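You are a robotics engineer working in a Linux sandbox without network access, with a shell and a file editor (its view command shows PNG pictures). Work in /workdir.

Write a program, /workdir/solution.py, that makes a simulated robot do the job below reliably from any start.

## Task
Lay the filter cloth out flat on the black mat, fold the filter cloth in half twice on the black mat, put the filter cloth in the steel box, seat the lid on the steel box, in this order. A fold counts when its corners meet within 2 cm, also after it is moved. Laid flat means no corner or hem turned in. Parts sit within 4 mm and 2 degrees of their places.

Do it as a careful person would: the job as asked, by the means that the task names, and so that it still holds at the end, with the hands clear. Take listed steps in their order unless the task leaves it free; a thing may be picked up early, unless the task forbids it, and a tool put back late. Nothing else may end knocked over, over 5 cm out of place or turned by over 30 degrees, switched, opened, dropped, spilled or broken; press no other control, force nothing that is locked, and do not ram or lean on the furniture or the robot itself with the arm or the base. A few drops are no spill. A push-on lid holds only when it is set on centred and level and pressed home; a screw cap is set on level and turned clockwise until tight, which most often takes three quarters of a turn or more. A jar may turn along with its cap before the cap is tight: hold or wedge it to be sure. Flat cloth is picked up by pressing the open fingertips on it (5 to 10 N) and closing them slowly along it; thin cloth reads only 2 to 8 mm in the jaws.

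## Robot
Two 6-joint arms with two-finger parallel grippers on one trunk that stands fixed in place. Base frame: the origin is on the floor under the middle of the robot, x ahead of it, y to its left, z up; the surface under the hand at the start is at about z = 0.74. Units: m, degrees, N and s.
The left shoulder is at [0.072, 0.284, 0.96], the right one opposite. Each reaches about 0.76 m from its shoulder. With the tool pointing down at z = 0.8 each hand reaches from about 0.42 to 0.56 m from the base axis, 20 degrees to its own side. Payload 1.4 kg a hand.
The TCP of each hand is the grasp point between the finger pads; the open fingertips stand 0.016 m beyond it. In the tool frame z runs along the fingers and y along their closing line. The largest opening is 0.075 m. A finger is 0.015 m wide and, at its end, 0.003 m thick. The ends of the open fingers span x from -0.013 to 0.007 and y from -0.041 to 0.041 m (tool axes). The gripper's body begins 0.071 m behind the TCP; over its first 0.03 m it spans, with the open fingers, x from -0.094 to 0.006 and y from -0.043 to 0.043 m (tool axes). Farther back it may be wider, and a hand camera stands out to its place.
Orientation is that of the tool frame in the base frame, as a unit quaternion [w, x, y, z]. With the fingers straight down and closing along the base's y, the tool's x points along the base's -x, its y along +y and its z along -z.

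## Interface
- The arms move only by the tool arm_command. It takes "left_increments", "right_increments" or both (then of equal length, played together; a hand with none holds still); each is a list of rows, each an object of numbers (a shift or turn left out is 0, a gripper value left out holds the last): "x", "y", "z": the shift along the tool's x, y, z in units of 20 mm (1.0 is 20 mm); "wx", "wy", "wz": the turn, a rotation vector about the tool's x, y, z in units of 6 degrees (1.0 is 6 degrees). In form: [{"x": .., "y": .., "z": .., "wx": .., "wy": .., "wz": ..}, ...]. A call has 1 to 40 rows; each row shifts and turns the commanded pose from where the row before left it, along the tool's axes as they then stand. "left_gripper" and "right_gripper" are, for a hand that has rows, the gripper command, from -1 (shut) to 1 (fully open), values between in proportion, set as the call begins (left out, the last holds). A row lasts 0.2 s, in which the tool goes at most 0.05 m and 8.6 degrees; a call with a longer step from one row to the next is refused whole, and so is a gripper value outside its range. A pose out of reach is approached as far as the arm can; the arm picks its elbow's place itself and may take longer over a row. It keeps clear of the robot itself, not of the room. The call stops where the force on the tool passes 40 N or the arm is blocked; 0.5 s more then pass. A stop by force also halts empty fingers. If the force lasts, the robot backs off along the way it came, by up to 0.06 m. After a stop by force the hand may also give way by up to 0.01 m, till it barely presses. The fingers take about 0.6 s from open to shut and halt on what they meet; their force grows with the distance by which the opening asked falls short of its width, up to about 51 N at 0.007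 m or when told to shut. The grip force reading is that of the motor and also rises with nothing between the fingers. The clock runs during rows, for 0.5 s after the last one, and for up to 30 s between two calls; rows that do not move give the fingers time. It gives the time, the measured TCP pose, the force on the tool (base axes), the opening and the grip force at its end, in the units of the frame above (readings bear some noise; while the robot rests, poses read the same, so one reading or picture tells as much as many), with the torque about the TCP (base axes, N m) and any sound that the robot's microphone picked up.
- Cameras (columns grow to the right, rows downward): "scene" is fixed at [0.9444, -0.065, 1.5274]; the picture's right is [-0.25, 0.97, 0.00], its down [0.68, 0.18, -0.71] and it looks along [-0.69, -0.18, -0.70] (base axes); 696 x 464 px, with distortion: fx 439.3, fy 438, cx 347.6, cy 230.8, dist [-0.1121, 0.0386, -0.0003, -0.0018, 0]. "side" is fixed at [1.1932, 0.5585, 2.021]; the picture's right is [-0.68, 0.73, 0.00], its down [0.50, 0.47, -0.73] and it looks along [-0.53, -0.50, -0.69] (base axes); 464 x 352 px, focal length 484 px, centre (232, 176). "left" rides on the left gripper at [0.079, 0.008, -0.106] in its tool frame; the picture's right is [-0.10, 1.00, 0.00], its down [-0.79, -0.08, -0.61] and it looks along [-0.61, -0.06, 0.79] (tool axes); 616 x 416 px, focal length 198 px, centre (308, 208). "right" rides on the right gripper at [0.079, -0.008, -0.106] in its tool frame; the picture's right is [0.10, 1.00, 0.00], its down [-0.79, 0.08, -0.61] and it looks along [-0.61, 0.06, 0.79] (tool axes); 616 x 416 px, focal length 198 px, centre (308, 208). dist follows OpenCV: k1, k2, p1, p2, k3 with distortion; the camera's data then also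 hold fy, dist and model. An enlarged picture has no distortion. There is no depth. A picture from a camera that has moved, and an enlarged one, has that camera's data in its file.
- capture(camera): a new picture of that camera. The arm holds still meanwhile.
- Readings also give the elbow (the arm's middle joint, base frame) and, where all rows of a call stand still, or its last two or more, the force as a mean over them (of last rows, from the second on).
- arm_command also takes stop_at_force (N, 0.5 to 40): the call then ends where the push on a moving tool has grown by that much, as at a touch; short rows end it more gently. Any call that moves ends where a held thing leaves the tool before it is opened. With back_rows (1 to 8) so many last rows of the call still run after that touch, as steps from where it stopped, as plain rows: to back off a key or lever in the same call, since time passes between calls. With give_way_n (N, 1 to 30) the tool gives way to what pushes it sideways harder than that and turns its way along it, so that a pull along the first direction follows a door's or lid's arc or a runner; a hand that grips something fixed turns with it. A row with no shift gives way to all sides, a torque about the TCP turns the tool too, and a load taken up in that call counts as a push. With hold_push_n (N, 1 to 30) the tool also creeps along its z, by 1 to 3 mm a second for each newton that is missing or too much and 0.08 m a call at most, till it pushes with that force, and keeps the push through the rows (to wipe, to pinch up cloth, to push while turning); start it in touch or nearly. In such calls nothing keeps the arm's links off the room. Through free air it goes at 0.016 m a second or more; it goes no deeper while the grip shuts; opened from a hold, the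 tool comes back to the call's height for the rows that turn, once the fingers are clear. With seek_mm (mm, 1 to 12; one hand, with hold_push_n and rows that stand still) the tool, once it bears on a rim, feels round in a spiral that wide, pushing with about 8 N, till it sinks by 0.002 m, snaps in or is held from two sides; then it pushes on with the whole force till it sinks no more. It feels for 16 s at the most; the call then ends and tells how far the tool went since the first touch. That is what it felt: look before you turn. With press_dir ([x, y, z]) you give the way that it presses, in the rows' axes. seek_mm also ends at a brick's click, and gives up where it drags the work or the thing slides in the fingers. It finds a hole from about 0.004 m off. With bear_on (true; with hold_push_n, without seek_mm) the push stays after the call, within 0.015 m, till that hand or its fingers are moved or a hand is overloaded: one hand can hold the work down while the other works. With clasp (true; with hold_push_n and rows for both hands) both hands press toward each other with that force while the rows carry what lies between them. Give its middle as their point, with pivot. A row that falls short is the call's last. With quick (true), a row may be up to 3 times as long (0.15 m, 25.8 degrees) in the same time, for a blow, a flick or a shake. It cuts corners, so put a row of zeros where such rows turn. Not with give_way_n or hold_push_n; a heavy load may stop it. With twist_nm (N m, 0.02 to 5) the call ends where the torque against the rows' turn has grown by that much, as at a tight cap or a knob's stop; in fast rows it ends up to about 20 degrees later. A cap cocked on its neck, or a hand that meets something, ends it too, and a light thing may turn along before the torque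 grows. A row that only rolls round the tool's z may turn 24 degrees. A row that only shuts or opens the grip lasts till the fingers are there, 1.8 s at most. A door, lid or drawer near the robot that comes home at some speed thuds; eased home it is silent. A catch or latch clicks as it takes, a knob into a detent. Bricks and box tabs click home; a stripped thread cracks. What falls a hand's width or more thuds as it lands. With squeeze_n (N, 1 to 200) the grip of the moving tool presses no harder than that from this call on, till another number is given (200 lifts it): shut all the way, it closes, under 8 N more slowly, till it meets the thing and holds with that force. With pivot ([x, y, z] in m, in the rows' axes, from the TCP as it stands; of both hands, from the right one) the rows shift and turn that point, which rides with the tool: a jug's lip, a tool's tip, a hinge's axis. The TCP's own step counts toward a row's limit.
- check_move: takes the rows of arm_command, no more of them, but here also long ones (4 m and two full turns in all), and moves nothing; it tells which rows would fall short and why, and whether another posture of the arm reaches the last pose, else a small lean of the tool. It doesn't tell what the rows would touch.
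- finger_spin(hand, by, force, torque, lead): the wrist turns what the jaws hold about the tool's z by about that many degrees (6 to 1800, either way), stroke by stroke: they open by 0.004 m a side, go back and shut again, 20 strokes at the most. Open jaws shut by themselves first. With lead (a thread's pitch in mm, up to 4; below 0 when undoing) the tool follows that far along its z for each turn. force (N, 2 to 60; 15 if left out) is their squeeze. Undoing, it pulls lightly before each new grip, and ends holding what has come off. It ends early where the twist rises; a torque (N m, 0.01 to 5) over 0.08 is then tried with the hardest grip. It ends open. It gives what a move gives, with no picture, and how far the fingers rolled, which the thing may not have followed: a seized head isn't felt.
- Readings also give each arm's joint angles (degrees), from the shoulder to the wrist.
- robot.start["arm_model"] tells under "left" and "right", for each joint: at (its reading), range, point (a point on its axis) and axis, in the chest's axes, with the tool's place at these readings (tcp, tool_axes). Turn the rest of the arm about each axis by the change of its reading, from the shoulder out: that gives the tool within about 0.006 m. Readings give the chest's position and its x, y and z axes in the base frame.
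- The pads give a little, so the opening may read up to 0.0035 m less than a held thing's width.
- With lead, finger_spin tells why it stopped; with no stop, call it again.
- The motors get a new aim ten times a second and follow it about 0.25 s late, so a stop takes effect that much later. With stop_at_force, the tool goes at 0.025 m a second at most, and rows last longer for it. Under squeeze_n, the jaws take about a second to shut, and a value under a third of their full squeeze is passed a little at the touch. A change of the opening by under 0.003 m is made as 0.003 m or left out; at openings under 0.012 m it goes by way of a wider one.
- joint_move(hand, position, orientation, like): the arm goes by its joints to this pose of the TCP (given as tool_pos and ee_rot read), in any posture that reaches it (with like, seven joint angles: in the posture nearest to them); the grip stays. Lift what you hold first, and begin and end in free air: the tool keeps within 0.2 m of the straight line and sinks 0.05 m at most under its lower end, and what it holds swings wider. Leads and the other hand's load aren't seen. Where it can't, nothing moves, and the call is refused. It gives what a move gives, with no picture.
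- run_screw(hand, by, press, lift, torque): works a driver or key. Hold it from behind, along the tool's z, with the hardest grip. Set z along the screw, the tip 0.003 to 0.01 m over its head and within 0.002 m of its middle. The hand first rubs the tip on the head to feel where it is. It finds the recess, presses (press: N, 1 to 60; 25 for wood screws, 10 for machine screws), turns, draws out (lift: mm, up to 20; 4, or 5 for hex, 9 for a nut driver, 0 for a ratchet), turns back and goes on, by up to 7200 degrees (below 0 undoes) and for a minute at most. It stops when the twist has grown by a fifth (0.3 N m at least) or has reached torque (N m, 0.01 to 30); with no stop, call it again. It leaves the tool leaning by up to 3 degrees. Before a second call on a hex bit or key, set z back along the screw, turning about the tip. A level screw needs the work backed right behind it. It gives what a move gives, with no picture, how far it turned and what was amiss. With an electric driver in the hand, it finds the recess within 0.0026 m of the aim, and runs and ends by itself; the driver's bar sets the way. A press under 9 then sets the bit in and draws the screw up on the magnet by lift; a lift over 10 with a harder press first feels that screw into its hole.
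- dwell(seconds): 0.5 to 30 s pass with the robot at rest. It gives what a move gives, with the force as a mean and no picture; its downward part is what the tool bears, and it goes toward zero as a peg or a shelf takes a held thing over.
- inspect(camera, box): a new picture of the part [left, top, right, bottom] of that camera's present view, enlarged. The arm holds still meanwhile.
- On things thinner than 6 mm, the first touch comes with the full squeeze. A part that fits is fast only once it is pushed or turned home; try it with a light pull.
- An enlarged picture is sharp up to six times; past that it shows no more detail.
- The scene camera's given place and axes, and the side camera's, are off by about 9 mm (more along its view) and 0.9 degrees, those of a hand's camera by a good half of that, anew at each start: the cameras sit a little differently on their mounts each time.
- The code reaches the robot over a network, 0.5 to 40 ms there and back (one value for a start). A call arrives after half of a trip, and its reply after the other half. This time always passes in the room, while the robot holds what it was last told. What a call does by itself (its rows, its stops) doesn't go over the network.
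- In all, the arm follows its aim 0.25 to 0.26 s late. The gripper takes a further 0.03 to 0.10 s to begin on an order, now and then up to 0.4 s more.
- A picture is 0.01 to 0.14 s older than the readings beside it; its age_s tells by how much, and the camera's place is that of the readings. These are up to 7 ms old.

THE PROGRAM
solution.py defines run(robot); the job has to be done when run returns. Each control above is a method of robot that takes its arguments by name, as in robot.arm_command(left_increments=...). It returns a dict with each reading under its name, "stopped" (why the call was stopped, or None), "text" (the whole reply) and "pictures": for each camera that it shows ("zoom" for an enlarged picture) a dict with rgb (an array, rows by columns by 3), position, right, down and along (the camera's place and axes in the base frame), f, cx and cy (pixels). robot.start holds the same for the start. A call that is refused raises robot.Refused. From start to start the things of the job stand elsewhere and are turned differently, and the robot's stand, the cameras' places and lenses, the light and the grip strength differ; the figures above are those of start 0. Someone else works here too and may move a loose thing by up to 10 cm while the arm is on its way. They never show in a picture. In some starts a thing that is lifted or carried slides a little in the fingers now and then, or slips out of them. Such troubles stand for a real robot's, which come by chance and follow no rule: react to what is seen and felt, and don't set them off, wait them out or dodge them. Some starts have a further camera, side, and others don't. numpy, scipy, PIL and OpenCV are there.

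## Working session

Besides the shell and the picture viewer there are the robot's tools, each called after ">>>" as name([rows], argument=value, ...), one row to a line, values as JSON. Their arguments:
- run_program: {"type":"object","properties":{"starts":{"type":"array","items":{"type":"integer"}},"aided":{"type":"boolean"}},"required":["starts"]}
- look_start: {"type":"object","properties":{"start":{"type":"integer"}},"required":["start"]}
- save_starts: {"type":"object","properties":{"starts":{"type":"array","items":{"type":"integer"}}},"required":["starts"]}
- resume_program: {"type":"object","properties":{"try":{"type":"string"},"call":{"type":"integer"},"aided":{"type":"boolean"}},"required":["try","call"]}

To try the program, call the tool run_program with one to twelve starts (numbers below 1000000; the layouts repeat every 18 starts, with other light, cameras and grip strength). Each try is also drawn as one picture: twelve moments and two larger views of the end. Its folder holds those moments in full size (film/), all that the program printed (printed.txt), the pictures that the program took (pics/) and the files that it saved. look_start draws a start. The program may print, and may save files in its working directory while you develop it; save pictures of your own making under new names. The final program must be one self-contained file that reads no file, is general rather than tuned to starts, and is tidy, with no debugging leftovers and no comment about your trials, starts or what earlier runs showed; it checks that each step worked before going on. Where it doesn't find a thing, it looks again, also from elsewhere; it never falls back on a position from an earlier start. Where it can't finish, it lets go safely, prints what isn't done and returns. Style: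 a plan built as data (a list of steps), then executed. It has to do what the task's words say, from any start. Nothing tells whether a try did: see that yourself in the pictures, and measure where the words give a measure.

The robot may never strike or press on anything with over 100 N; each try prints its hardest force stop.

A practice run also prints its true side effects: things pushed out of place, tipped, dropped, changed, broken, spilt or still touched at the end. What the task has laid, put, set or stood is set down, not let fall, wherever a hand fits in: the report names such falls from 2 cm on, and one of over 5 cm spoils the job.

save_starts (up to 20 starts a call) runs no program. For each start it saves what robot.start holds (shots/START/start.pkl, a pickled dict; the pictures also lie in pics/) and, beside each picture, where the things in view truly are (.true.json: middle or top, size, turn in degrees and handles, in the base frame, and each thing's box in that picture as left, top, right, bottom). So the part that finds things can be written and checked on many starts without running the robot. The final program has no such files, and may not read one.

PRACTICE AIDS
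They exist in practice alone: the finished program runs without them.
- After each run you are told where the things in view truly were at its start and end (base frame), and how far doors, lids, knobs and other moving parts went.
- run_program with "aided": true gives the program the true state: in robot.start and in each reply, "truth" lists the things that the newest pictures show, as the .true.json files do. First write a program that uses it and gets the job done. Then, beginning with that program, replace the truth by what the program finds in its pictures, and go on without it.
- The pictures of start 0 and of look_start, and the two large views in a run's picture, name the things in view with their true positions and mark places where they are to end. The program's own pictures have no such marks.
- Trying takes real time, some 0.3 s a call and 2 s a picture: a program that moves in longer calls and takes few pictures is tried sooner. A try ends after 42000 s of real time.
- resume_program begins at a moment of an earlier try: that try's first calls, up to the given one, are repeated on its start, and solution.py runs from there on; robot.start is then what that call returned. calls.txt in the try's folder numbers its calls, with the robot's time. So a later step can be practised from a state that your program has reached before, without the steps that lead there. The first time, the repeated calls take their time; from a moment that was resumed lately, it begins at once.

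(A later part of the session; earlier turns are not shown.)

```bash
cd /workdir; cat src/y_job.py src/z_run.py; cat dev/x24.py; cat dev/harness.py
```

```text
# ---------------------------------------------------------------- the job

TIME_LIMIT = 1800
HEAP_FOCUS, MAT_FOCUS, STEEL_FOCUS = np.array([-0.06, 0.2]), np.array([-0.02, 0.04]), np.array([0.05, -0.3])
VANTAGES = np.array([[0.0, -0.12], [0.05, -0.3], [0.2, -0.2], [-0.1, -0.35]])


class Job:
    """The robot, and the things as they were last seen."""

    def __init__(self, rig):
        self.rig, self.site, self.tries = rig, choose_site(rig), Counter()
        self.cloth = self.tips = self.box = self.lid = self.carried = None
        self.views, self.shunned, self.mended = [], [], []
        self.lays = self.misses = self.setbacks = self.hem_side = 0
        self.shovelled = False

    def track(self, views):
        """Follow the lid and the box in these views, search for them where they have moved, and keep clear of them."""
        lid, box = self.lid, self.box
        self.lid = lid = lid and lid.half and fit_lid(views, lid) or find_lid(views, box) or lid
        if lid and lid.height < BOX_RIM:
            self.box = box = box and fit_box(hide(views, lid), box) or find_box(views, lid) or box
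        if lid and box:
            self.rig.obstacles.update(box=Square(box.middle, box.yaw, BOX_HALF + 0.0015, BOX_RIM),
                                      lid=Square(lid.middle, lid.yaw, LID_HALF, lid.height),
                                      knob=Square(lid.middle, 0.0, KNOB_RADIUS, lid.height + KNOB_TOP))
            stage_things(self)

    def look(self, focus):
        """Stand back, and see the things with all cameras, closely round the focus."""
        rig = self.rig
        rig.travel({hand: watch_pose(hand, focus) for hand in rig.hands})
        hands = [view for view in map(rig.look, HANDS) if view.registered]
        steel = rig.fixed_views([at(STEEL_FOCUS)], 0.28)
        self.views = hands + (steel if focus is STEEL_FOCUS else rig.fixed_views([at(focus)], 0.25))
        self.cloth, self.tips = cloth_outline(self.views), None
        stage(f'area {self.cloth.area:.4f}')
        self.track(steel + hands)


def steel_found(job):
    return job.box is not None and job.lid is not None


def find_steel(job):
    """Look closely for the box and the lid, each time from elsewhere."""
    rig, place = job.rig, VANTAGES[job.tries[find_steel] % len(VANTAGES)]
    rig.travel({hand: watch_pose(hand, place) for hand in rig.hands})
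    job.track(rig.close_views(rig.hands, [at(STEEL_FOCUS)], 0.28))


Step = namedtuple('Step', 'name act check focus tries needs_last')
PLAN = (
    Step('find the box and the lid', find_steel, steel_found, HEAP_FOCUS, 5, False),
    Step('make room for the cloth', park_lid, lid_aside, HEAP_FOCUS, 6, False),
    Step('spread the cloth out', spread_cloth, lies_open, MAT_FOCUS, 40, False),
    Step('lay its corners flat', flatten_tips, lies_flat, MAT_FOCUS, 24, True),
    Step('turn the cloth the right way', turn_over, lies_ready, MAT_FOCUS, 2, True),
    Step('fold the cloth in half', fold_once, folded_once, MAT_FOCUS, 10, True),
    Step('fold the cloth in half again', fold_again, folded_twice, MAT_FOCUS, 12, True),
    Step('put the cloth in the box', box_cloth, boxed, STEEL_FOCUS, 10, True),
    Step('seat the lid on the box', seat_lid, seated, STEEL_FOCUS, 8, False),
)


def free_hands(job):
    """Set down whatever the hands still hold."""
    rig, carried, job.carried = job.rig, job.carried, None
    for _ in range(3):
        if carried and carried.hand.opening == 0 and carried.held():
            with suppress(Failed):
                carried.set_down(rig, parking_place(job))
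    if carried and carried.hand.opening == 0:
        leave_knob(rig)
    put_down(rig)


def execute(job, plan):
    """Try each step until its check holds, going back where earlier work has come undone; the steps left."""
    done = 0
    while done < len(plan):
        step = plan[done]
        if step.check(job):
            done += 1
        elif step.needs_last and not plan[done - 1].check(job):
            done -= 1
        elif job.tries[step.act] >= step.tries or job.rig.time > TIME_LIMIT:
            break
        else:
            job.tries[step.act] += 1
            note('####', step.name, job.tries[step.act])
            focus = step.focus
            try:
                step.act(job)
            except (Failed, job.rig.robot.Refused) as trouble:
                print(f'{step.name}: {trouble}')
                job.setbacks += 3 if isinstance(trouble, Spoilt) else 1
                focus = MAT_FOCUS if step.needs_last else focus
            free_hands(job)
            job.look(focus)
    return plan[done:]


def run(robot):
    left = PLAN
    try:
        rig = Rig(robot, start_survey(robot))
        learn_arms(rig)
        left = execute(Job(rig), PLAN)
    except (Failed, robot.Refused) as trouble:
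        print(trouble)
    print('Not done: ' + '; '.join(step.name for step in left) if left else 'Done.')
def stage_left(s,off):
    n=SPY[0].n; C=corners_now(); t=s.hand.tip-[0,0,MAT_Z]; k=np.argsort(norm(C-t,axis=1))[:s.layers]
    missed=bool((C[k][:,2]<.025).any()); note('   LEFT',f'pic{n} share {off:.2f} missed {missed} tool',(C[k]-t)@s.hand.pose()[1],'z',C[k][:,2])
def stage_tip(job,corner,missing):
    n=SPY[0].n; C=corners_now(); k=norm(C[:,:2]-corner.xy,axis=1).argmin(); d=(C[k,:2]-corner.xy)@corner.inward
    note('   TIP',n-3,4,corner.xy,corner.inward,'own',int(k),f'in {d*1e3:.1f} z {C[k,2]*1e3:.1f} blunt {corner.blunt*1e3:.1f}',np.array(missing))
    LAST['C']=C
LAST={}
def stage_limpness(job):
    C=LAST['C']; return .001 if (-C[:,0]+C[:,1]).argmax()%2 else -.001
def stage_drag():
    d=(.008,.014)[int(SPY[0].t*1000)%2]; note('   DRAG',d); return d
def stage_snap(tag,hand):
    snap(SPY[0].rig,tag.replace(' ','_'),hand.tip*[1,1,0]+[0,0,MAT_Z],.2)
def stage_stroke(s):
    SPY[0].rig.glance(s.hand); C=corners_now(); note('  snap prestroke',f'pic{SPY[0].n}',C,'at',s.xy,f'tilt {np.degrees(s.tilt):.0f}')
def experiment(spy,rig,resumed):
    global TIME_LIMIT
    TIME_LIMIT=850; learn_arms(rig)
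    note('LEFT UNDONE',[s.name for s in execute(Job(rig),PLAN)])


# ================= dev harness
import pickle, time, base64, zlib, builtins
np.set_printoptions(precision=3, suppress=True, linewidth=200)
def pack(sv):
    d = dict(sv.__dict__); d['fixed'] = {k: {**v, 'rgb': v['rgb'].shape} for k, v in d['fixed'].items()}
    return pickle.dumps(d)
def unpack(b):
    sv = Survey.__new__(Survey); sv.__dict__.update(pickle.loads(b))
    sv.fixed = {k: {**v, 'rgb': np.zeros(v['rgb'], np.uint8)} for k, v in sv.fixed.items()}
    return sv
class Spy:
    def __init__(s, robot, n=0):
        s.robot, s.start, s.Refused, s.n, s.log, s.rig, s.extra, s.truth, s.t = robot, robot.start, robot.Refused, n, [], None, None, robot.start.get('truth'), 0
        s.states = {}
    def __getattr__(s, name):
        f = getattr(s.robot, name)
        def g(**k):
            if s.rig is not None:
                s.states[s.n] = dict(survey=pack(s.rig.survey), hands=[dict(aim=s.aims[i], goal=h.goal, load=s.loads[i], opening=h.opening) for i, h in enumerate(s.rig.hands)])
            r = f(**k); s.n += 1; s.t = r.get('time_s', s.t)
            if s.rig is not None: s.aims = [h.aim.copy() for h in s.rig.hands]; s.loads = [h.load.copy() for h in s.rig.hands]
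            if r.get('truth'): s.truth = r['truth']
            s.log.append(dict(n=s.n, name=name, args=k, reply=dict(r), x=None if s.rig is None else s.rig.survey.x.copy(), aims=getattr(s, 'aims', None)))
            if name == 'arm_command':
                odd = [l for l in r['text'].split('\n') if not l.startswith(('left_', 'right_', 'chest', 'time_s', 'truth', 'stops so far')) and 'joints allow' not in l]
                if odd: note('!!', ' '.join(odd)[:130])
            return r
        return g
    def attach(s, rig):
        s.rig = rig; s.aims = [h.aim.copy() for h in rig.hands]; s.loads = [h.load.copy() for h in rig.hands]
    def thing(s, name):
        return next((t for t in s.truth if t['name'] == name), None)
    def save(s):
        if s.rig is not None:
            s.states[s.n] = dict(survey=pack(s.rig.survey), hands=[dict(aim=h.aim, goal=h.goal, load=h.load, opening=h.opening) for h in s.rig.hands])
        for e in s.log:
            for p in e['reply'].get('pictures', {}).values():
                if not isinstance(p['rgb'], bytes): p['rgb'] = cv2.imencode('.jpg', p['rgb'][:, :, ::-1], [cv2.IMWRITE_JPEG_QUALITY, 91, cv2.IMWRITE_JPEG_SAMPLING_FACTOR, cv2.IMWRITE_JPEG_SAMPLING_FACTOR_444])[1].tobytes()
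        class P(pickle.Pickler):
            def reducer_override(p, o):
                t = o if isinstance(o, type) else type(o)
                return (str, (repr(o),)) if '<locals>' in t.__qualname__ else NotImplemented
        with open('log.pkl', 'wb') as f: P(f).dump(dict(log=s.log, states=s.states, start=s.start, extra=dict(mat=s.mat, more=s.extra)))
def dev_rig(robot):
    if RESUME is None:
        spy = Spy(robot); survey = start_survey(spy); rig = Rig(spy, survey); spy.attach(rig)
        spy.mat = spy.thing('black mat') if spy.truth else None
        return spy, rig, False
    R = pickle.loads(zlib.decompress(base64.b64decode(RESUME)))
    def off(r): return abs(r[2]['time_s'] - robot.start.get('time_s', r[2]['time_s'])) + norm(np.subtract(r[2]['right_tool_pos'], robot.start.get('right_tool_pos', r[2]['right_tool_pos'])))
    n, st, start = min(R, key=off)
    spy = Spy(robot, n); survey = unpack(st['survey'])
    spy.start = {**start, **{k: v for k, v in robot.start.items()}, 'truth': start['truth']}; spy.mat = start.get('mat'); spy.truth = start['truth']
    rig = Rig(spy, survey)
    for h, d in zip(rig.hands, st['hands']): h.__dict__.update(d)
    spy.attach(rig)
    return spy, rig, True
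def to_mat(spy, p):
    m = spy.mat; p = np.array(p, float)
    return (p - [m['top'][0], m['top'][1], 0]) @ about_z(rad(m['yaw'] + 90))
SPY = []
def note(*a):
    with open('notes.txt', 'a') as f: builtins.print(f'[{SPY[0].n} {SPY[0].t:.0f}s]' if SPY else '', *[(x * 1e3).round().astype(int).tolist() if isinstance(x, np.ndarray) else f'{x:.3f}' if isinstance(x, float) else x for x in a], file=f)
def say(spy, *a): note(*a)
def stage(tag, scoops=None, margin=None):
    spy = SPY[0]; rig = spy.rig; n0 = spy.n
    if scoops:
        if margin: rig.fixed_views([s.hand.tip for s in scoops], margin)
        elif spy.truth: [spy.inspect(camera=s.hand.name,box=[238,140,378,234]) for s in scoops]
    T = next((t for e in spy.log[::-1][:(spy.n - n0 if scoops else 7)] for t in e['reply'].get('truth') or [] if t['name'] == 'filter cloth'), None)
    if T is None: return note('==', tag, *[f'w{s.hand.width * 1e4:.0f}' for s in scoops or []])
    C = to_mat(spy, T['own_corners'])
    if not scoops: return note('==', tag, 'open', T['lies_open'], 'top', T['top_z'], C - [0, 0, MAT_Z], 'D', np.sort([norm(C[i] - C[j]) for i in range(4) for j in range(i)]))
    if margin:
        a, b = [s.hand.tip for s in scoops]; u = unit(np.r_[(a - b)[:2], 0]); F = np.array([np.cross(u, UP), u, UP]).T; m = (a + b) / 2
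        L = (C - [m[0], m[1], MAT_Z]) @ F
        return note('  ', tag, 'tips z', np.array([a[2], b[2]]) - MAT_Z, 'span', norm(a - b), 'w', [round(s.hand.width * 1e4) for s in scoops], 'corners(fwd,left,z)', L[np.lexsort((L[:, 0], L[:, 1] < 0))], 'D', np.sort([norm(C[i] - C[j]) for i in range(4) for j in range(i)]))
    out = []
    for s in scoops:
        t, A = s.hand.pose(); k = np.argsort(norm(C - t, axis=1))[:s.layers]
        out += [f'{s.hand.name[0]} w{s.hand.width * 1e4:.0f} z{(t[2] - MAT_Z) * 1e3:.0f} pinch {(s.pinch - s.xy) @ s.inward * 1e3:.0f} tool', (C[k] - t) @ A]
    note('  ', tag, *out)
def run(robot):
    spy, rig, resumed = dev_rig(robot); SPY[:] = [spy]
    try: experiment(spy, rig, resumed)
    except Exception:
        import traceback; note(traceback.format_exc())
    spy.save()
```

```bash
cd /workdir; cat dev/build.py; cat dev/an60.py; ls -la --time-style=full-iso runs | tail -45 | awk '{print $6,$7,$9}'; nproc
```

```text
# build.py exp.py [run_dir call]...  -> dev solution ; build.py final -> final solution
import sys,glob,pickle,base64,zlib
src=''.join(open(f).read() for f in sorted(glob.glob('/workdir/src/[a-y]_*.py')))
if sys.argv[1]=='final':
    out=''.join(l for l in (src+open('/workdir/src/z_run.py').read()).splitlines(True) if not l.lstrip().startswith(('note(','stage(','stage_')))
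else:
    res=None
    if len(sys.argv)>2:
        R=[]
        for run,n in zip(sys.argv[2::2],map(int,sys.argv[3::2])):
            D=pickle.load(open(f'/workdir/runs/{run}/log.pkl','rb'))
            st={k:v for k,v in D['start'].items() if k not in('pictures','text')}; T={t['name']:t for t in st.get('truth') or []}
            for e in D['log']:
                if e['n']<=n: st.update({k:v for k,v in e['reply'].items() if k not in('pictures','text')}); T.update({t['name']:t for t in e['reply'].get('truth') or []})
            st['truth']=list(T.values())
            if 'mat' not in st: st['mat']=next((t for t in D['start'].get('truth',[]) if t['name']=='black mat'),None)
            R.append((n,D['states'][n],st))
        res=base64.b64encode(zlib.compress(pickle.dumps(R))).decode()
    out=src+open('/workdir/dev/harness.py').read()+f'RESUME={res!r}\n'+open('/workdir/dev/xl.py').read()+open('/workdir/dev/xc.py').read()+open('/workdir/dev/xs.py').read()+open(sys.argv[1]).read()
compile(out,'s','exec');open('/workdir/solution.py','w').write(out)
# corner history in layer order (NB NT FT FB), frame: out along the loose corner's diagonal, lateral (toward robot), z
import sys,re,numpy as np
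np.set_printoptions(linewidth=220)
for run in sys.argv[1:]:
    tag=''; order=None; F=None; side=1; drag=''
    for l in open(f'/workdir/runs/{run}/notes.txt'):
        if '####' in l: tag=l.split('#### ')[1].strip(); continue
        m=re.search(r' limp .* hem (-?1)',l)
        if m:
            side=int(m[1]); near=F[:,0]<F[:,0].mean(); bottom=(F[:,1]-F[:,1].mean())*side<0
            order=[int(np.flatnonzero((near==a)&(bottom==b))[0]) for a,b in((1,1),(1,0),(0,0),(0,1))]
            print('##',run,'flat z',F[order,2].astype(int),'nb'+'SW'[order[0]%2],'hem',side,'dD %.0f'%(np.linalg.norm((F[0]-F[2])[:2])-np.linalg.norm((F[1]-F[3])[:2])),l.split('limp')[1].split('hem')[0])
        m=re.search(r'DRAG (\S+)|(pressed|dragged) (\[.*?\])',l)
        if m: drag+=' '+(m[1] or m[3])
        m=re.search(r'LEFT pic(\d+) share (\S+) missed (\w+)',l)
        if m and (m[3]=='True' or float(m[2])>.085): print('     LEFT',m[1],m[2],m[3])
        m=re.search(r'(== area|snap \w+).*?(\[\[.*?\]\])',l)
        if not m: continue
        kind,C,n=m[1],np.array(eval(m[2]),float),l.split(']')[0][1:]
        if tag.startswith('fold the cloth in half ') and 'again' not in tag and order:
            print(f'  {n:9} F1  {kind[:9]:9} top-bottom (ahead,out,z) near',((C[order[1]]-C[order[0]])*[1,side,1]).astype(int),'far',((C[order[2]]-C[order[3]])*[1,side,1]).astype(int),'z',C[order,2].astype(int),drag if kind[0]=='=' else '')
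            if kind[0]=='=': drag=''
        elif order and (tag.startswith('fold the cloth in half again') or tag.startswith('put') or tag.startswith('seat')) and kind[:6] not in('snap e','snap 4'):
            P=C[order]; u=np.array([-1,side])/2**.5; v=np.array([-1,-side])/2**.5; Q=P[:,:2]-P[:,:2].mean(0)
            D=max(np.linalg.norm(a-b) for a in P for b in P); Dxy=max(np.linalg.norm((a-b)[:2]) for a in P for b in P)
            print(f'  {n:9}',{'f':'F2 ','p':'BOX','s':'LID'}[tag[0]],f'{kind:9}','out',(Q@u).round().astype(int),'lat',(Q@v).round().astype(int),'z',P[:,2].astype(int),f'D {D:.0f} xy {Dxy:.0f}')
        if kind[0]=='=': F=C
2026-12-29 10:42:50.532049577 036_start76
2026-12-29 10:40:44.904055219 036_start77
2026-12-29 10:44:01.116046407 036_start78
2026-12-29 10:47:26.408037187 036_start80
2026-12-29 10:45:51.740041439 036_start81
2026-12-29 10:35:52.676068342 036_start84
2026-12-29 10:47:46.668036278 036_start85
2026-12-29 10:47:29.120037066 036_start87
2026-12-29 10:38:36.896060967 036_start88
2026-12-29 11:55:21.587854176 037_start100
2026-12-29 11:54:46.723855741 037_start101
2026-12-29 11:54:19.179856978 037_start102
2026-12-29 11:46:31.759877970 037_start103
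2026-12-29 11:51:48.495863745 037_start104
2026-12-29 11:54:34.683856282 037_start105
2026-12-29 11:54:34.923856271 037_start107
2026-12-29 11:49:57.991868708 037_start116
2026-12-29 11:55:13.007854561 037_start91
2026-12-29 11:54:45.831855781 037_start95
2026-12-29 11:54:34.407856294 037_start97
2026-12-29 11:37:07.495903310 037_start98
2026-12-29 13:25:10.803612152 038_start110
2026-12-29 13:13:20.879644034 038_start111
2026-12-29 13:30:33.471597661 038_start112
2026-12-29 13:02:49.735672378 038_start113
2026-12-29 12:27:17.971768113 038_start114
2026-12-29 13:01:41.635675436 038_start115
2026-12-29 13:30:07.255598839 038_start117
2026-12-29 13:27:50.259604991 038_start119
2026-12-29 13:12:33.319646170 038_start120
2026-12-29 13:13:28.307643700 038_start122
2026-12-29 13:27:57.463604667 038_start124
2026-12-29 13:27:35.083605673 038_start125
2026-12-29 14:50:03.763383433 039_start127
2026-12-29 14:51:06.191380629 039_start128
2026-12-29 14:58:48.447359870 039_start129
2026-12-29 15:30:42.823273897 039_start130
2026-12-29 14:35:17.023423255 039_start131
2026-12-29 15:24:36.619290343 039_start132
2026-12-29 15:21:05.043299845 039_start134
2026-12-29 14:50:01.219383547 039_start135
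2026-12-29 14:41:28.767406561 039_start137
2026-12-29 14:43:56.279399936 039_start139
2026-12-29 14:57:04.621764551 039_start140
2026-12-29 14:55:21.687369155 039_start142
2
```

```bash
cd /workdir; for r in $(ls runs|grep -E '^03[89]'); do echo "#### $r"; python3 dev/an60.py $r | grep -E 'F2  == area|BOX' | cut -c1-130 | tail -8; grep -A22 '#### put the cloth' runs/$r/notes.txt | grep -E 'press|swept|held|shut|LEFT' | cut -c1-260; done 2>&1 | head -230
```

```text
#### 038_start110
#### 038_start111
  335 382s  F2  == area   out [ 1  1 -3  1] lat [ -8 -10  16   2] z [ 6 11 11 12] D 26 xy 26
  352 406s  BOX snap 0    out [-4 -2  1  5] lat [-13 -12  14  11] z [280 284 289 309] D 39 xy 27
  363 418s  BOX == area   out [-4 -1 -4  9] lat [-10  -6  12   4] z [ 3  9 19 28] D 32 xy 23
[340 392s] press r [-229.  136.] in -40 face 50 tilt 0 z-1 off -1,-2 F9 step 5.0 |
[343 396s]   swept w39 lag 5 z2.0
[346 398s]    held Scoop r sw0 op58 st5.0 ld12 sl0.85 | w39 z10 pinch 47 tool [[-13, 1, -4], [-12, 1, -9], [15, 2, -14], [11, 4, -35]]
[348 400s]    LEFT pic348 share 0.10 missed False tool [[-12, 1, -4], [-11, 2, -9], [15, 1, -15], [12, -1, -35]] z [64, 69, 75, 95]
#### 038_start112
  255 281s  F2  == area   out [ 1 -2 10 -9] lat [-5 -4  6  3] z [ 1  3 -1 17] D 27 xy 20
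  278 307s  BOX == area   out [ -5 -14  14   5] lat [ 0 -4  8 -4] z [ 1  2 -1 16] D 31 xy 30
[260 290s] press r [-235.  140.] in -45 face 45 tilt 0 z-1 off -0,-3 F6 step 5.0 |
[263 295s]   swept w40 lag -1 z1.5
[266 296s]    held Scoop r sw0 op58 st5.0 ld12 sl0.85 | w38 z11 pinch 53 tool [[-4, 3, 0], [-12, 3, -3], [-17, 4, -5], [-9, 1, -24]]
[268 298s]    LEFT pic268 share 0.33 missed True tool [[-3, 3, 1], [-11, 2, -1], [-8, 0, -23], [-9, 72, 43]] z [62, 64, 86, 8]
[283 316s] press l [-67. 143.] in -133 face -43 tilt 0 z1 off 1,-3 F7 step 1.3 |
[286 320s]   swept w14 lag 4 z0.3
[288 321s]    held Scoop l sw0 op34 st1.3 ld0 sl0.85 | w14 z11 pinch 24 tool [[83, -80, 19]]
[305 348s] press l [ -1. 138.] in -148 face -58 tilt 10 z-1 off 2,-4 F7 step 1.3 | press r [-31. -88.] in 85 face -5 tilt 0 z-1 off -1,1 F8 step 1.3 |
[309 352s]   swept w0 lag 3 z-0.1 w26 lag 4 z-0.6
[311 353s]    held Scoop l sw0 op34 st1.3 ld0 sl0.85 | w0 z14 pinch 25 tool [[34, -39, 1]]
[312 353s]    held Scoop r sw0 op34 st1.3 ld0 sl0.85 | w26 z10 pinch 24 tool [[-4, -2, -2]]
#### 038_start113
  232 271s  F2  == area   out [-6 -7 11  2] lat [ 1  1 -2  1] z [1 3 1 9] D 18 xy 18
  249 295s  BOX snap 0    out [-2 -1 -5  8] lat [-3  3 -6  6] z [280 284 271 308] D 41 xy 18
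  260 306s  BOX == area   out [-5 -7  6  6] lat [ 0  7 -3 -3] z [ 3  5  3 12] D 18 xy 16
[237 281s] press r [-214.  -60.] in 44 face -46 tilt 0 z-3 off -3,-2 F4 step 5.0 |
[240 285s]   swept w46 lag -3 z4.2
[243 286s]    held Scoop r sw0 op58 st5.0 ld12 sl0.85 | w46 z14 pinch 55 tool [[-1, -3, -5], [2, -2, -14], [8, -2, -18], [11, -4, -44]]
[245 288s]    LEFT pic245 share 0.12 missed False tool [[-3, -3, -3], [1, -2, -13], [6, -1, -16], [8, -4, -42]] z [69, 79, 82, 107]
#### 038_start114
#### 038_start115
  247 276s  F2  == area   out [ 0  2 -2  0] lat [-5 -2  0  7] z [ 3  6 14  7] D 13 xy 13
  264 300s  BOX snap 0    out [-4 -3  0  8] lat [-5 -2 -1  7] z [274 278 285 298] D 29 xy 17
  275 311s  BOX == area   out [-2 -1 -1  4] lat [-4  4  2 -2] z [ 3  3 13 13] D 13 xy 8
[252 286s] press r [-146.  -54.] in 41 face -49 tilt 0 z0 off -6,-1 F12 step 5.0 |
[255 290s]   swept w38 lag 1 z4.2
[258 291s]    held Scoop r sw0 op58 st5.0 ld12 sl0.85 | w36 z15 pinch 51 tool [[-1, -2, -8], [2, -2, -11], [3, -2, -19], [12, -4, -32]]
[260 293s]    LEFT pic260 share 0.13 missed False tool [[0, -1, -7], [3, -1, -11], [5, -1, -18], [13, -4, -33]] z [66, 70, 77, 91]
#### 038_start117
  349 375s  F2  == area   out [  5   3   4 -11] lat [-17 -19  22  14] z [ 3 11  7 15] D 41 xy 40
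#### 038_start119
#### 038_start120
  318 346s  F2  == area   out [ 0  2  0 -2] lat [-2 -3  2  3] z [ 1  3 16 12] D 16 xy 7
  335 371s  BOX snap 0    out [-4 -4  3  5] lat [-2 -2  1  3] z [260 264 283 296] D 37 xy 10
  346 382s  BOX == area   out [-11   3   3   6] lat [ 1 -1 -1  1] z [ 3  3 22 27] D 29 xy 17
[323 356s] press r [-200.  -55.] in 38 face -52 tilt 0 z0 off -5,-2 F10 step 5.0 |
[326 360s]   swept w38 lag 0 z3.8
[329 362s]    held Scoop r sw0 op58 st5.0 ld12 sl0.85 | w38 z14 pinch 52 tool [[3, -2, 1], [3, -1, -3], [6, -2, -22], [8, 1, -35]]
[331 364s]    LEFT pic331 share 0.10 missed False tool [[2, -1, -1], [2, -1, 3], [5, -1, -21], [7, 2, -34]] z [64, 60, 84, 97]
#### 038_start122
  366 370s  F2  == area   out [ 0 -5  5  1] lat [-5  3 -1  3] z [ 1 10  8 16] D 17 xy 11
  383 394s  BOX snap 0    out [-5  0  0  5] lat [-3  2 -1  2] z [266 282 282 300] D 36 xy 12
  394 405s  BOX == area   out [-11   3   4   4] lat [ 2  7 -5 -5] z [ 3  8  3 11] D 19 xy 17
[371 380s] press r [-128.  142.] in -46 face 44 tilt 0 z0 off -1,-2 F11 step 5.0 |
[374 384s]   swept w42 lag 0 z1.9
[377 385s]    held Scoop r sw0 op58 st5.0 ld12 sl0.85 | w42 z11 pinch 52 tool [[1, 2, 1], [3, 2, -15], [4, 1, -17], [6, 3, -34]]
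[379 387s]    LEFT pic379 share 0.07 missed False tool [[1, 2, 0], [3, 2, -16], [4, 2, -17], [6, 0, -35]] z [64, 80, 81, 99]
#### 038_start124
  259 292s  F2  == area   out [-3 -7 14 -4] lat [-11 -14  15  10] z [ 6  7 -1  6] D 36 xy 35
#### 038_start125
#### 039_start127
  372 393s  F2  == area   out [ 5  3 -5 -3] lat [ 3 -6  2  1] z [ 3  2 17 12] D 19 xy 11
  389 417s  BOX snap 0    out [-1 -3  1  3] lat [ 3 -3 -4  4] z [271 271 283 286] D 18 xy 9
  400 428s  BOX == area   out [-8  2  4  1] lat [ 3 -2 -1  0] z [ 3  3 13 13] D 16 xy 13
[377 402s] press r [-137.  156.] in -41 face 49 tilt 0 z1 off 1,-3 F7 step 5.0 |
[380 407s]   swept w45 lag -1 z1.6
[383 408s]    held Scoop r sw0 op58 st5.0 ld12 sl0.85 | w45 z10 pinch 53 tool [[2, 1, -4], [7, 2, -5], [1, 1, -18], [9, 1, -21]]
[385 410s]    LEFT pic385 share 0.07 missed False tool [[2, 0, -5], [8, 2, -5], [1, 1, -18], [9, 1, -21]] z [64, 64, 77, 80]
#### 039_start128
  350 416s  F2  == area   out [-12   6   8  -1] lat [ 3  1  1 -5] z [1 1 2 9] D 20 xy 20
  367 440s  BOX snap 0    out [ 0 -2  0  2] lat [ 4  0  1 -5] z [265 277 280 289] D 26 xy 9
  378 451s  BOX == area   out [-10   4   5   2] lat [  5   6  -1 -10] z [3 4 3 9] D 20 xy 19
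[355 425s] press r [-219.  143.] in -44 face 46 tilt 0 z-1 off -1,1 F5 step 5.0 |
[358 430s]   swept w43 lag -0 z1.9
[361 431s]    held Scoop r sw0 op58 st5.0 ld12 sl0.85 | w42 z10 pinch 52 tool [[-4, 1, -5], [-3, 1, -8], [-1, 8, 4], [-8, 1, -18]]
[363 433s]    LEFT pic363 share 0.09 missed False tool [[-3, 2, -4], [-2, 2, -8], [1, 7, 6], [-8, 1, -19]] z [63, 67, 52, 77]
#### 039_start129
  416 484s  F2  == area   out [-6  8  0 -1] lat [-1 -8  8  2] z [ 1  3 21 21] D 25 xy 18
  433 508s  BOX snap 0    out [-3 -5  5  3] lat [-1 -6  3  4] z [268 279 308 309] D 42 xy 13
  444 520s  BOX == area   out [-26   1  13  12] lat [-8 -9  8  8] z [ 6  7  8 10] D 42 xy 42
[421 493s] press r [-224.  140.] in -40 face 50 tilt 0 z-1 off -1,5 F10 step 5.0 |
[424 498s]   swept w40 lag 5 z0.4
[427 499s]    held Scoop r sw0 op58 st5.0 ld12 sl0.85 | w40 z15 pinch 47 tool [[1, 1, -1], [7, 6, 6], [10, 1, -32], [11, -2, -33]]
[429 501s]    LEFT pic429 share 0.09 missed False tool [[1, 1, -2], [6, 6, 6], [9, 1, -33], [11, -2, -33]] z [62, 54, 93, 94]
#### 039_start130
  209 242s  F2  == area   out [ 1  3  0 -4] lat [ 3 -6  5 -2] z [ 1  2 11 10] D 15 xy 12
  232 266s  BOX == area   out [-24   1  11  12] lat [ 5 -4  5 -7] z [ 3  1  8 12] D 39 xy 38
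[214 251s] press r [-229.  147.] in -41 face 49 tilt 0 z-1 off -1,-2 F7 step 5.0 |
[217 255s]   swept w32 lag -1 z1.7
[220 256s]    held Scoop r sw0 op58 st5.0 ld12 sl0.85 | w32 z9 pinch 53 tool [[-10, 2, -6], [-4, 10, -9], [2, 1, -16], [-7, 0, -26]]
[222 258s]    LEFT pic222 share 0.30 missed True tool [[-10, 2, -6], [1, 2, -16], [-7, 1, -26], [-1, 53, 42]] z [70, 80, 90, 13]
[237 276s] press l [-60. 145.] in -139 face -49 tilt 0 z-2 off 1,-6 F9 step 1.3 |
[240 279s]   swept w29 lag -0 z0.1
[242 280s]    held Scoop l sw0 op34 st1.3 ld0 sl0.85 | w29 z10 pinch 28 tool [[67, -92, 17]]
[258 307s] press l [-171.  237.] in -52 face 38 tilt 0 z-2 off -3,-0 F8 step 1.3 |
[261 310s]   swept w29 lag 5 z-1.2
[263 311s]    held Scoop l sw0 op34 st1.3 ld0 sl0.85 | w29 z14 pinch 23 tool [[6, -84, 20]]
#### 039_start131
  218 244s  F2  == area   out [ 0 -4  6 -2] lat [ 0  1  2 -3] z [3 4 4 9] D 10 xy 10
  235 268s  BOX snap 0    out [-2  0 -2  4] lat [-1  0  1 -1] z [272 279 269 285] D 17 xy 6
  246 279s  BOX == area   out [-4  1  3  1] lat [-2  8 -2 -4] z [3 9 4 8] D 13 xy 12
[223 253s] press r [-203.  -58.] in 49 face -41 tilt 0 z-0 off -4,-1 F9 step 5.0 |
[226 258s]   swept w42 lag -3 z5.4
[229 259s]    held Scoop r sw0 op58 st5.0 ld12 sl0.85 | w42 z15 pinch 55 tool [[1, -3, -6], [0, -2, -9], [0, -1, -16], [0, -3, -23]]
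[231 261s]    LEFT pic231 share 0.06 missed False tool [[-1, -2, -4], [-2, -1, -6], [-1, -1, -14], [-3, -2, -22]] z [64, 66, 74, 81]
#### 039_start132
  417 450s  F2  == area   out [ 111  114  -92 -133] lat [ 106   88 -102  -92] z [1 1 1 1] D 314 xy 314
  733 804s  F2  == area   out [ -4 -10   5   9] lat [ -4 -13  15   2] z [ 6  8  9 10] D 31 xy 31
#### 039_start134
  298 326s  F2  == area   out [ 2  0 -2  1] lat [ 2 -2  0  0] z [ 7  6 11 16] D 10 xy 4
  321 351s  BOX == area   out [-7 -4 -3 14] lat [ 10   3  -2 -11] z [ 8  6 10 13] D 30 xy 30
[303 335s] press r [-202.   91.] in -43 face 47 tilt 4 z0 off 1,-6 F9 step 5.0 |
[306 340s]   swept w37 lag 5 z2.2
[309 341s]    held Scoop r sw0 op58 st5.0 ld12 sl0.85 | w37 z8 pinch 47 tool [[-2, 0, -1], [3, 0, -8], [-1, 15, -9], [0, 1, -32]]
[311 343s]    LEFT pic311 share 0.30 missed True tool [[-1, 0, -1], [3, 0, -8], [0, 0, -32], [11, 58, 47]] z [69, 75, 99, 10]
[326 361s] press l [-48. -77.] in 132 face -138 tilt 0 z0 off 3,1 F9 step 1.3 |
[329 365s]   swept w24 lag 2 z0.8
[331 366s]    held Scoop l sw0 op34 st1.3 ld0 sl0.85 | w24 z13 pinch 26 tool [[-5, -173, 23]]
[347 398s] press l [-125.   63.] in 57 face -33 tilt 0 z-1 off 0,1 F7 step 1.3 |
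[350 401s]   swept w24 lag 2 z-0.5
[352 402s]    held Scoop l sw0 op34 st1.3 ld0 sl0.85 | w24 z17 pinch 26 tool [[-77, 27, 17]]
#### 039_start135
  242 284s  F2  == area   out [ 4  7 -6 -5] lat [-3 -3  2  4] z [ 2  4 14  7] D 17 xy 14
  259 308s  BOX snap 0    out [-3 -1  1  3] lat [-5 -5  8  2] z [280 285 291 300] D 22 xy 14
  270 319s  BOX == area   out [ 2 -3  1  1] lat [ 5 -4  1 -2] z [ 3  8 15 16] D 14 xy 10
[247 294s] press r [-224.  -56.] in 39 face -51 tilt 0 z-2 off -5,0 F7 step 5.0 |
[250 298s]   swept w38 lag -1 z6.7
[253 299s]    held Scoop r sw0 op58 st5.0 ld12 sl0.85 | w38 z13 pinch 53 tool [[-2, -2, -10], [-2, -2, -16], [11, -2, -22], [5, 0, -31]]
[255 301s]    LEFT pic255 share 0.16 missed False tool [[-1, -2, -9], [-1, -1, -14], [12, -1, -21], [6, 1, -29]] z [70, 75, 82, 90]
#### 039_start137
  277 325s  F2  == area   out [ 0 -1  0  1] lat [-4 -7  8  3] z [ 1  3 12 11] D 17 xy 14
  297 353s  BOX snap 0    out [-3 -1  1  2] lat [-4 -6  7  4] z [264 270 275 280] D 18 xy 14
  308 365s  BOX == area   out [-7 -5  3  9] lat [-2 -9  7  3] z [3 3 8 4] D 19 xy 18
[285 338s] press r [-142.  -55.] in 43 face -47 tilt 0 z-1 off -5,-0 F8 step 5.0 |
[288 343s]   swept w35 lag 2 z3.3
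[291 344s]    held Scoop r sw0 op58 st5.0 ld12 sl0.85 | w35 z14 pinch 50 tool [[-9, -1, -1], [3, -1, -12], [-11, -1, -6], [-1, 0, -17]]
[293 346s]    LEFT pic293 share 0.12 missed False tool [[-10, 1, -1], [2, 0, -11], [-12, 0, -6], [-1, 0, -16]] z [62, 72, 67, 77]
#### 039_start139
  304 345s  F2  == area   out [ 2  8 -8 -2] lat [-1 -4  1  4] z [ 1  6  8 11] D 17 xy 17
  321 370s  BOX snap 0    out [-5 -4 -1 10] lat [ 2 -4  7 -5] z [270 274 280 309] D 43 xy 17
  332 381s  BOX == area   out [-19   1   3  15] lat [  0 -10   4   7] z [ 3  3 12 10] D 36 xy 35
[309 355s] press r [-195.  -52.] in 44 face -46 tilt 0 z-1 off -6,-2 F9 step 5.0 |
[312 360s]   swept w42 lag 3 z3.0
[315 361s]    held Scoop r sw0 op58 st5.0 ld12 sl0.85 | w42 z16 pinch 49 tool [[6, -1, -5], [13, -2, 0], [17, -3, -12], [5, -2, -43]]
[317 363s]    LEFT pic317 share 0.12 missed False tool [[4, -1, -4], [10, -1, 0], [14, -2, -11], [2, 2, -42]] z [63, 59, 70, 101]
#### 039_start140
  393 461s  F2  == area   out [ 0  1  3 -4] lat [ 1  0  1 -1] z [1 2 4 7] D 8 xy 7
  410 486s  BOX snap 0    out [-1  0  1  1] lat [ 0  0 -1  2] z [263 266 268 268] D 6 xy 3
  421 497s  BOX == area   out [-11   2   0   9] lat [-4  0  2  2] z [6 5 3 3] D 22 xy 21
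[398 471s] press r [-137.    2.] in 39 face -51 tilt 0 z-0 off -5,-2 F11 step 5.0 |
[401 475s]   swept w56 lag -1 z3.0
[404 476s]    held Scoop r sw0 op58 st5.0 ld12 sl0.85 | w56 z12 pinch 53 tool [[3, -2, -1], [3, -3, -4], [3, -3, -5], [6, -4, -6]]
[406 479s]    LEFT pic406 share 0.11 missed False tool [[2, -2, -1], [1, -2, -4], [1, -2, -5], [5, -3, -5]] z [61, 64, 65, 65]
#### 039_start142
  372 385s  F2  == area   out [ 4  6 -5 -5] lat [ 2  0 -5  3] z [ 5  7 13  9] D 14 xy 13
  389 409s  BOX snap 0    out [-4 -1  1  3] lat [ 5  2 -9  2] z [277 284 291 304] D 28 xy 14
  400 421s  BOX == area   out [-5  4 -2  3] lat [ 8  4 -7 -4] z [ 4  9 13 15] D 18 xy 15
[377 395s] press r [-220.  138.] in -45 face 45 tilt 0 z-1 off 0,-6 F7 step 5.0 |
[380 400s]   swept w41 lag 4 z1.6
[383 401s]    held Scoop r sw0 op58 st5.0 ld12 sl0.85 | w41 z10 pinch 48 tool [[-9, 1, -6], [-11, 1, -13], [-21, 1, -19], [-11, -2, -33]]
[385 403s]    LEFT pic385 share 0.06 missed False tool [[-9, 2, -5], [-11, 2, -13], [-21, 2, -19], [-11, -1, -32]] z [66, 73, 79, 93]
```

```bash
cd /workdir; cat dev/xs.py dev/xc.py dev/xl.py; cat dev/sh2.py
```

```text
REC=[]; RNG=[np.random.default_rng(0)]
def stage_fold(tag,scoops):
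    rig=SPY[0].rig; snap(rig,tag,np.mean([s.hand.tip for s in scoops],0)*[1,1,0]+[0,0,MAT_Z+.03],.2,[s.hand for s in scoops])
def vary(s,**k):
    for a,v in k.items(): setattr(s,a,v[RNG[0].integers(len(v))] if isinstance(v,tuple) else v)
    s.aim_at(s.xy); return s
def stage_scoop(tag,scoops):
    spy=SPY[0]
    for s in scoops:
        if isinstance(s,LinePinch): continue
        if tag=='down':
            s.rec=dict(kind=getattr(s,'name',type(s).__name__),hand=s.hand.name,**{k:getattr(s,k) for k in 'xy bisector inward layers opening step lead slide press narrowest tilt facing swing middle pinch'.split()}); REC.append(s.rec); spy.extra=REC
        d=s.rec[tag]=dict(pose=s.hand.pose(),w=s.hand.width,F=s.hand.force.copy(),q=s.hand.q.copy(),n=spy.n)
        if tag!='ready' and (s.layers>1 or tag!='shut'):
            spy.inspect(camera=s.hand.name,box=[218,120,398,242]); d['pic']=spy.n
            if spy.truth: d['C']=to_mat(spy,fresh_truth('filter cloth')['own_corners'])
            if tag in('held','high') and 'C' in d:
                t,A=d['pose']; k=np.argsort(norm(d['C']-t,axis=1))[:s.layers]; r=s.rec
                note(f"   {tag} {r['kind']} {s.hand.name[0]} sw{np.degrees(s.swing):.0f} op{s.opening*1e3:.0f} st{s.step*1e3:.1f} ld{s.lead*1e3:.0f} sl{s.slide} | w{s.hand.width*1e4:.0f} z{(t[2]-MAT_Z)*1e3:.0f} pinch {(s.pinch-s.xy)@s.inward*1e3:.0f} tool",(d['C'][k]-t)@A)
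def caught(s):
    d=s.rec.get('high') or s.rec['held']; t,A=d['pose']; k=np.argsort(norm(d['C']-t,axis=1))[:s.layers]; L=(d['C'][k]-t)@A
    return (d['C'][k][:,2]>t[2]-.006).all() and (np.abs(L[:,1])<.007).all()
def undo(rig,scoops):
    home={s:s.pinch-((s.pinch-s.xy)@s.inward-.015)*s.inward for s in scoops}
    rig.line({s.hand:[s.pose(.004,home[s],1)] for s in scoops},speed=.06)
    rig.grip({s.hand:.016 for s in scoops})
    rig.line({s.hand:[s.pose(.005,home[s]-.024*s.inward),s.pose(.04,home[s]-.024*s.inward)] for s in scoops},speed=.08)
def flat_truth(job):
    t=fresh_truth('filter cloth'); C=to_mat(SPY[0],t['own_corners']); D=np.sort([norm(C[i]-C[j]) for i in range(4) for j in range(i)])
    note('flaw',float(flaw(job.cloth,job.site)))
    return t['lies_open']>=.97 and D[0]>.3 and job.cloth.quad(job.site.ahead) is not None
def attempt(job,name,act,focus,look=True):
    note('####',name,1); ok=True
    try: act(job)
    except (Failed,job.rig.robot.Refused) as e: print(f'{name}: {e}'); ok=False
    if look or not ok: free_hands(job); job.look(focus)
    return ok
def corners_now():
    return to_mat(SPY[0],fresh_truth('filter cloth')['own_corners'])-[0,0,MAT_Z]
def snap(rig,tag,point,margin=.12,hands=()):
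    n=SPY[0].n+1; rig.fixed_views([point],margin)
    for h in hands: rig.glance(h)
    C=corners_now(); note('  snap',tag,f'pic{n}',C,'D',np.sort([norm(C[i]-C[j]) for i in range(4) for j in range(i)]),'tips',*[h.tip-[0,0,MAT_Z] for h in rig.hands],'w',[round(h.width*1e4) for h in rig.hands])
def resumed_job(spy,rig,focus=MAT_FOCUS):
    job=Job(rig); job.box=true_square(spy,'steel box',BOX_HALF,BOX_RIM); job.lid=true_lid(); job.lid.half=LID_HALF; job.lid.height=max(job.lid.height,.008)
    hands=[rig.look(h.name) for h in rig.hands]; steel=rig.fixed_views([at(STEEL_FOCUS)],0.28)
    job.views=hands+rig.fixed_views([at(focus)],.25); job.cloth=cloth_outline(job.views); job.track(steel+hands)
    return job
LIDS=np.array([[0.263, -0.644], [0.659, -0.388], [0.683, -0.403], [0.705, -0.352], [0.706, -0.343], [0.647, -0.348], [0.618, -0.231], [0.623, -0.29], [0.678, -0.251], [0.73, -0.211], [0.639, -0.254], [0.581, -0.254], [0.667, -0.355], [0.643, -0.302], [0.608, -0.395], [0.644, -0.39], [0.686, -0.363], [0.642, -0.254]])
def layout(spy):
    t=spy.thing('steel lid'); return int(norm(LIDS-t['centre'][:2],axis=1).argmin())
def last_truth(spy,name):
    return next((t for e in spy.log[::-1] for t in e['reply'].get('truth') or [] if t['name']==name),None) or next(t for t in spy.start['truth'] if t['name']==name)
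def true_square(spy,name,half=.103,height=.048):
    t=last_truth(spy,name); return Square(to_mat(spy,t['centre']),rad(t['yaw']-spy.mat['yaw']),half,height)
VARIANT=dict(wide=.03,long=.035,fill=.8,swing=0)
def fresh_truth(name):
    spy=SPY[0]
    for cam in (None,'scene','left','right'):
        if cam: spy.capture(camera=cam)
        for e in spy.log[::-1]:
            if e['name'] not in('capture','inspect'): break
            t=next((t for t in e['reply'].get('truth') or [] if t['name']==name),None)
            if t: return t
    return last_truth(spy,name)
def dq(s,T): return 'None' if s is None else f'{((s.middle-T.middle)*1e3).round(1)} {np.degrees(wrap(s.yaw-T.yaw,np.pi/2)):.1f}d z{(s.height-T.height)*1e3:.1f} sl{np.degrees(s.slope).round(1)}'
def true_lid():
    spy=SPY[0]; t=fresh_truth('steel lid'); s=Square(to_mat(spy,t['centre']),rad(t['yaw']-spy.mat['yaw']),.105,t['centre'][2]-.801+.0515); s.t=t; return s
def stage_lid(tag,a,b=None,aim=None):
    spy=SPY[0]
    if not spy.truth: return note('  ',tag,a.middle,None if b is None else dq(b,a))
    T=true_lid(); B=true_square(spy,'steel box'); B.height=.0515
    note('  ',tag,'| true-box',dq(T,B).split(' sl')[0],'tilt',T.t['tilt'],'| thought',dq(a,T),*(['| aim',aim-B.middle,'box',B.middle] if aim is not None else ['| seen',dq(b,T)]))
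def stage_box(tag,b):
    if SPY[0].truth: note('  ',tag,dq(b,true_square(SPY[0],'steel box')))
    else: note('  ',tag,b and b.middle)
def stage_things(job):
    spy=SPY[0]
    if not spy.truth: return note('   things',job.lid.middle,job.lid.height,job.box.middle)
    L=true_lid(); B=true_square(spy,'steel box')
    if max(norm(job.lid.middle-L.middle),norm(job.box.middle-B.middle),abs(job.lid.height-L.height))>.003 or not job.lid.half: note('   THINGS lid',dq(job.lid,L),job.lid.half,'box',dq(job.box,B))
def print(*a): note('PRINT',*a)
# sh2.py cols w run:n,a-b ... raw pictures from several runs (non-picture calls are skipped)
exec(open('/workdir/dev/load.py').read())
cols,w=int(sys.argv[1]),int(sys.argv[2]); ims=[]; L={}
for a in sys.argv[3:]:
    run,ns=a.split(':'); G=L.setdefault(run,Log(run))
    for n in [k for p in ns.split(',') for k in range(int(p.split('-')[0]),int(p.split('-')[-1])+1)]:
        if not G.by[n]['reply'].get('pictures'): continue
        p=next(iter(G.by[n]['reply']['pictures'].values())); im=cv2.imdecode(np.frombuffer(p['rgb'],np.uint8),1)[:,:,::-1].copy()
        im=cv2.resize(im,(w,int(w*im.shape[0]/im.shape[1])),interpolation=cv2.INTER_AREA)[:int(w*.7)]
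        cv2.putText(im,f"{run[4:]} {n} {G.by[n]['args']['camera']}",(4,16),0,.55,(0,255,255),2); ims.append(im)
sheet(ims,cols)
```

```bash
cd /workdir; python3 dev/sh2.py 4 420 039_start127:377-385 039_start129:421-429 039_start140:398-406 039_start139:309-317 039_start131:223-231
```

```text
(no output)
```

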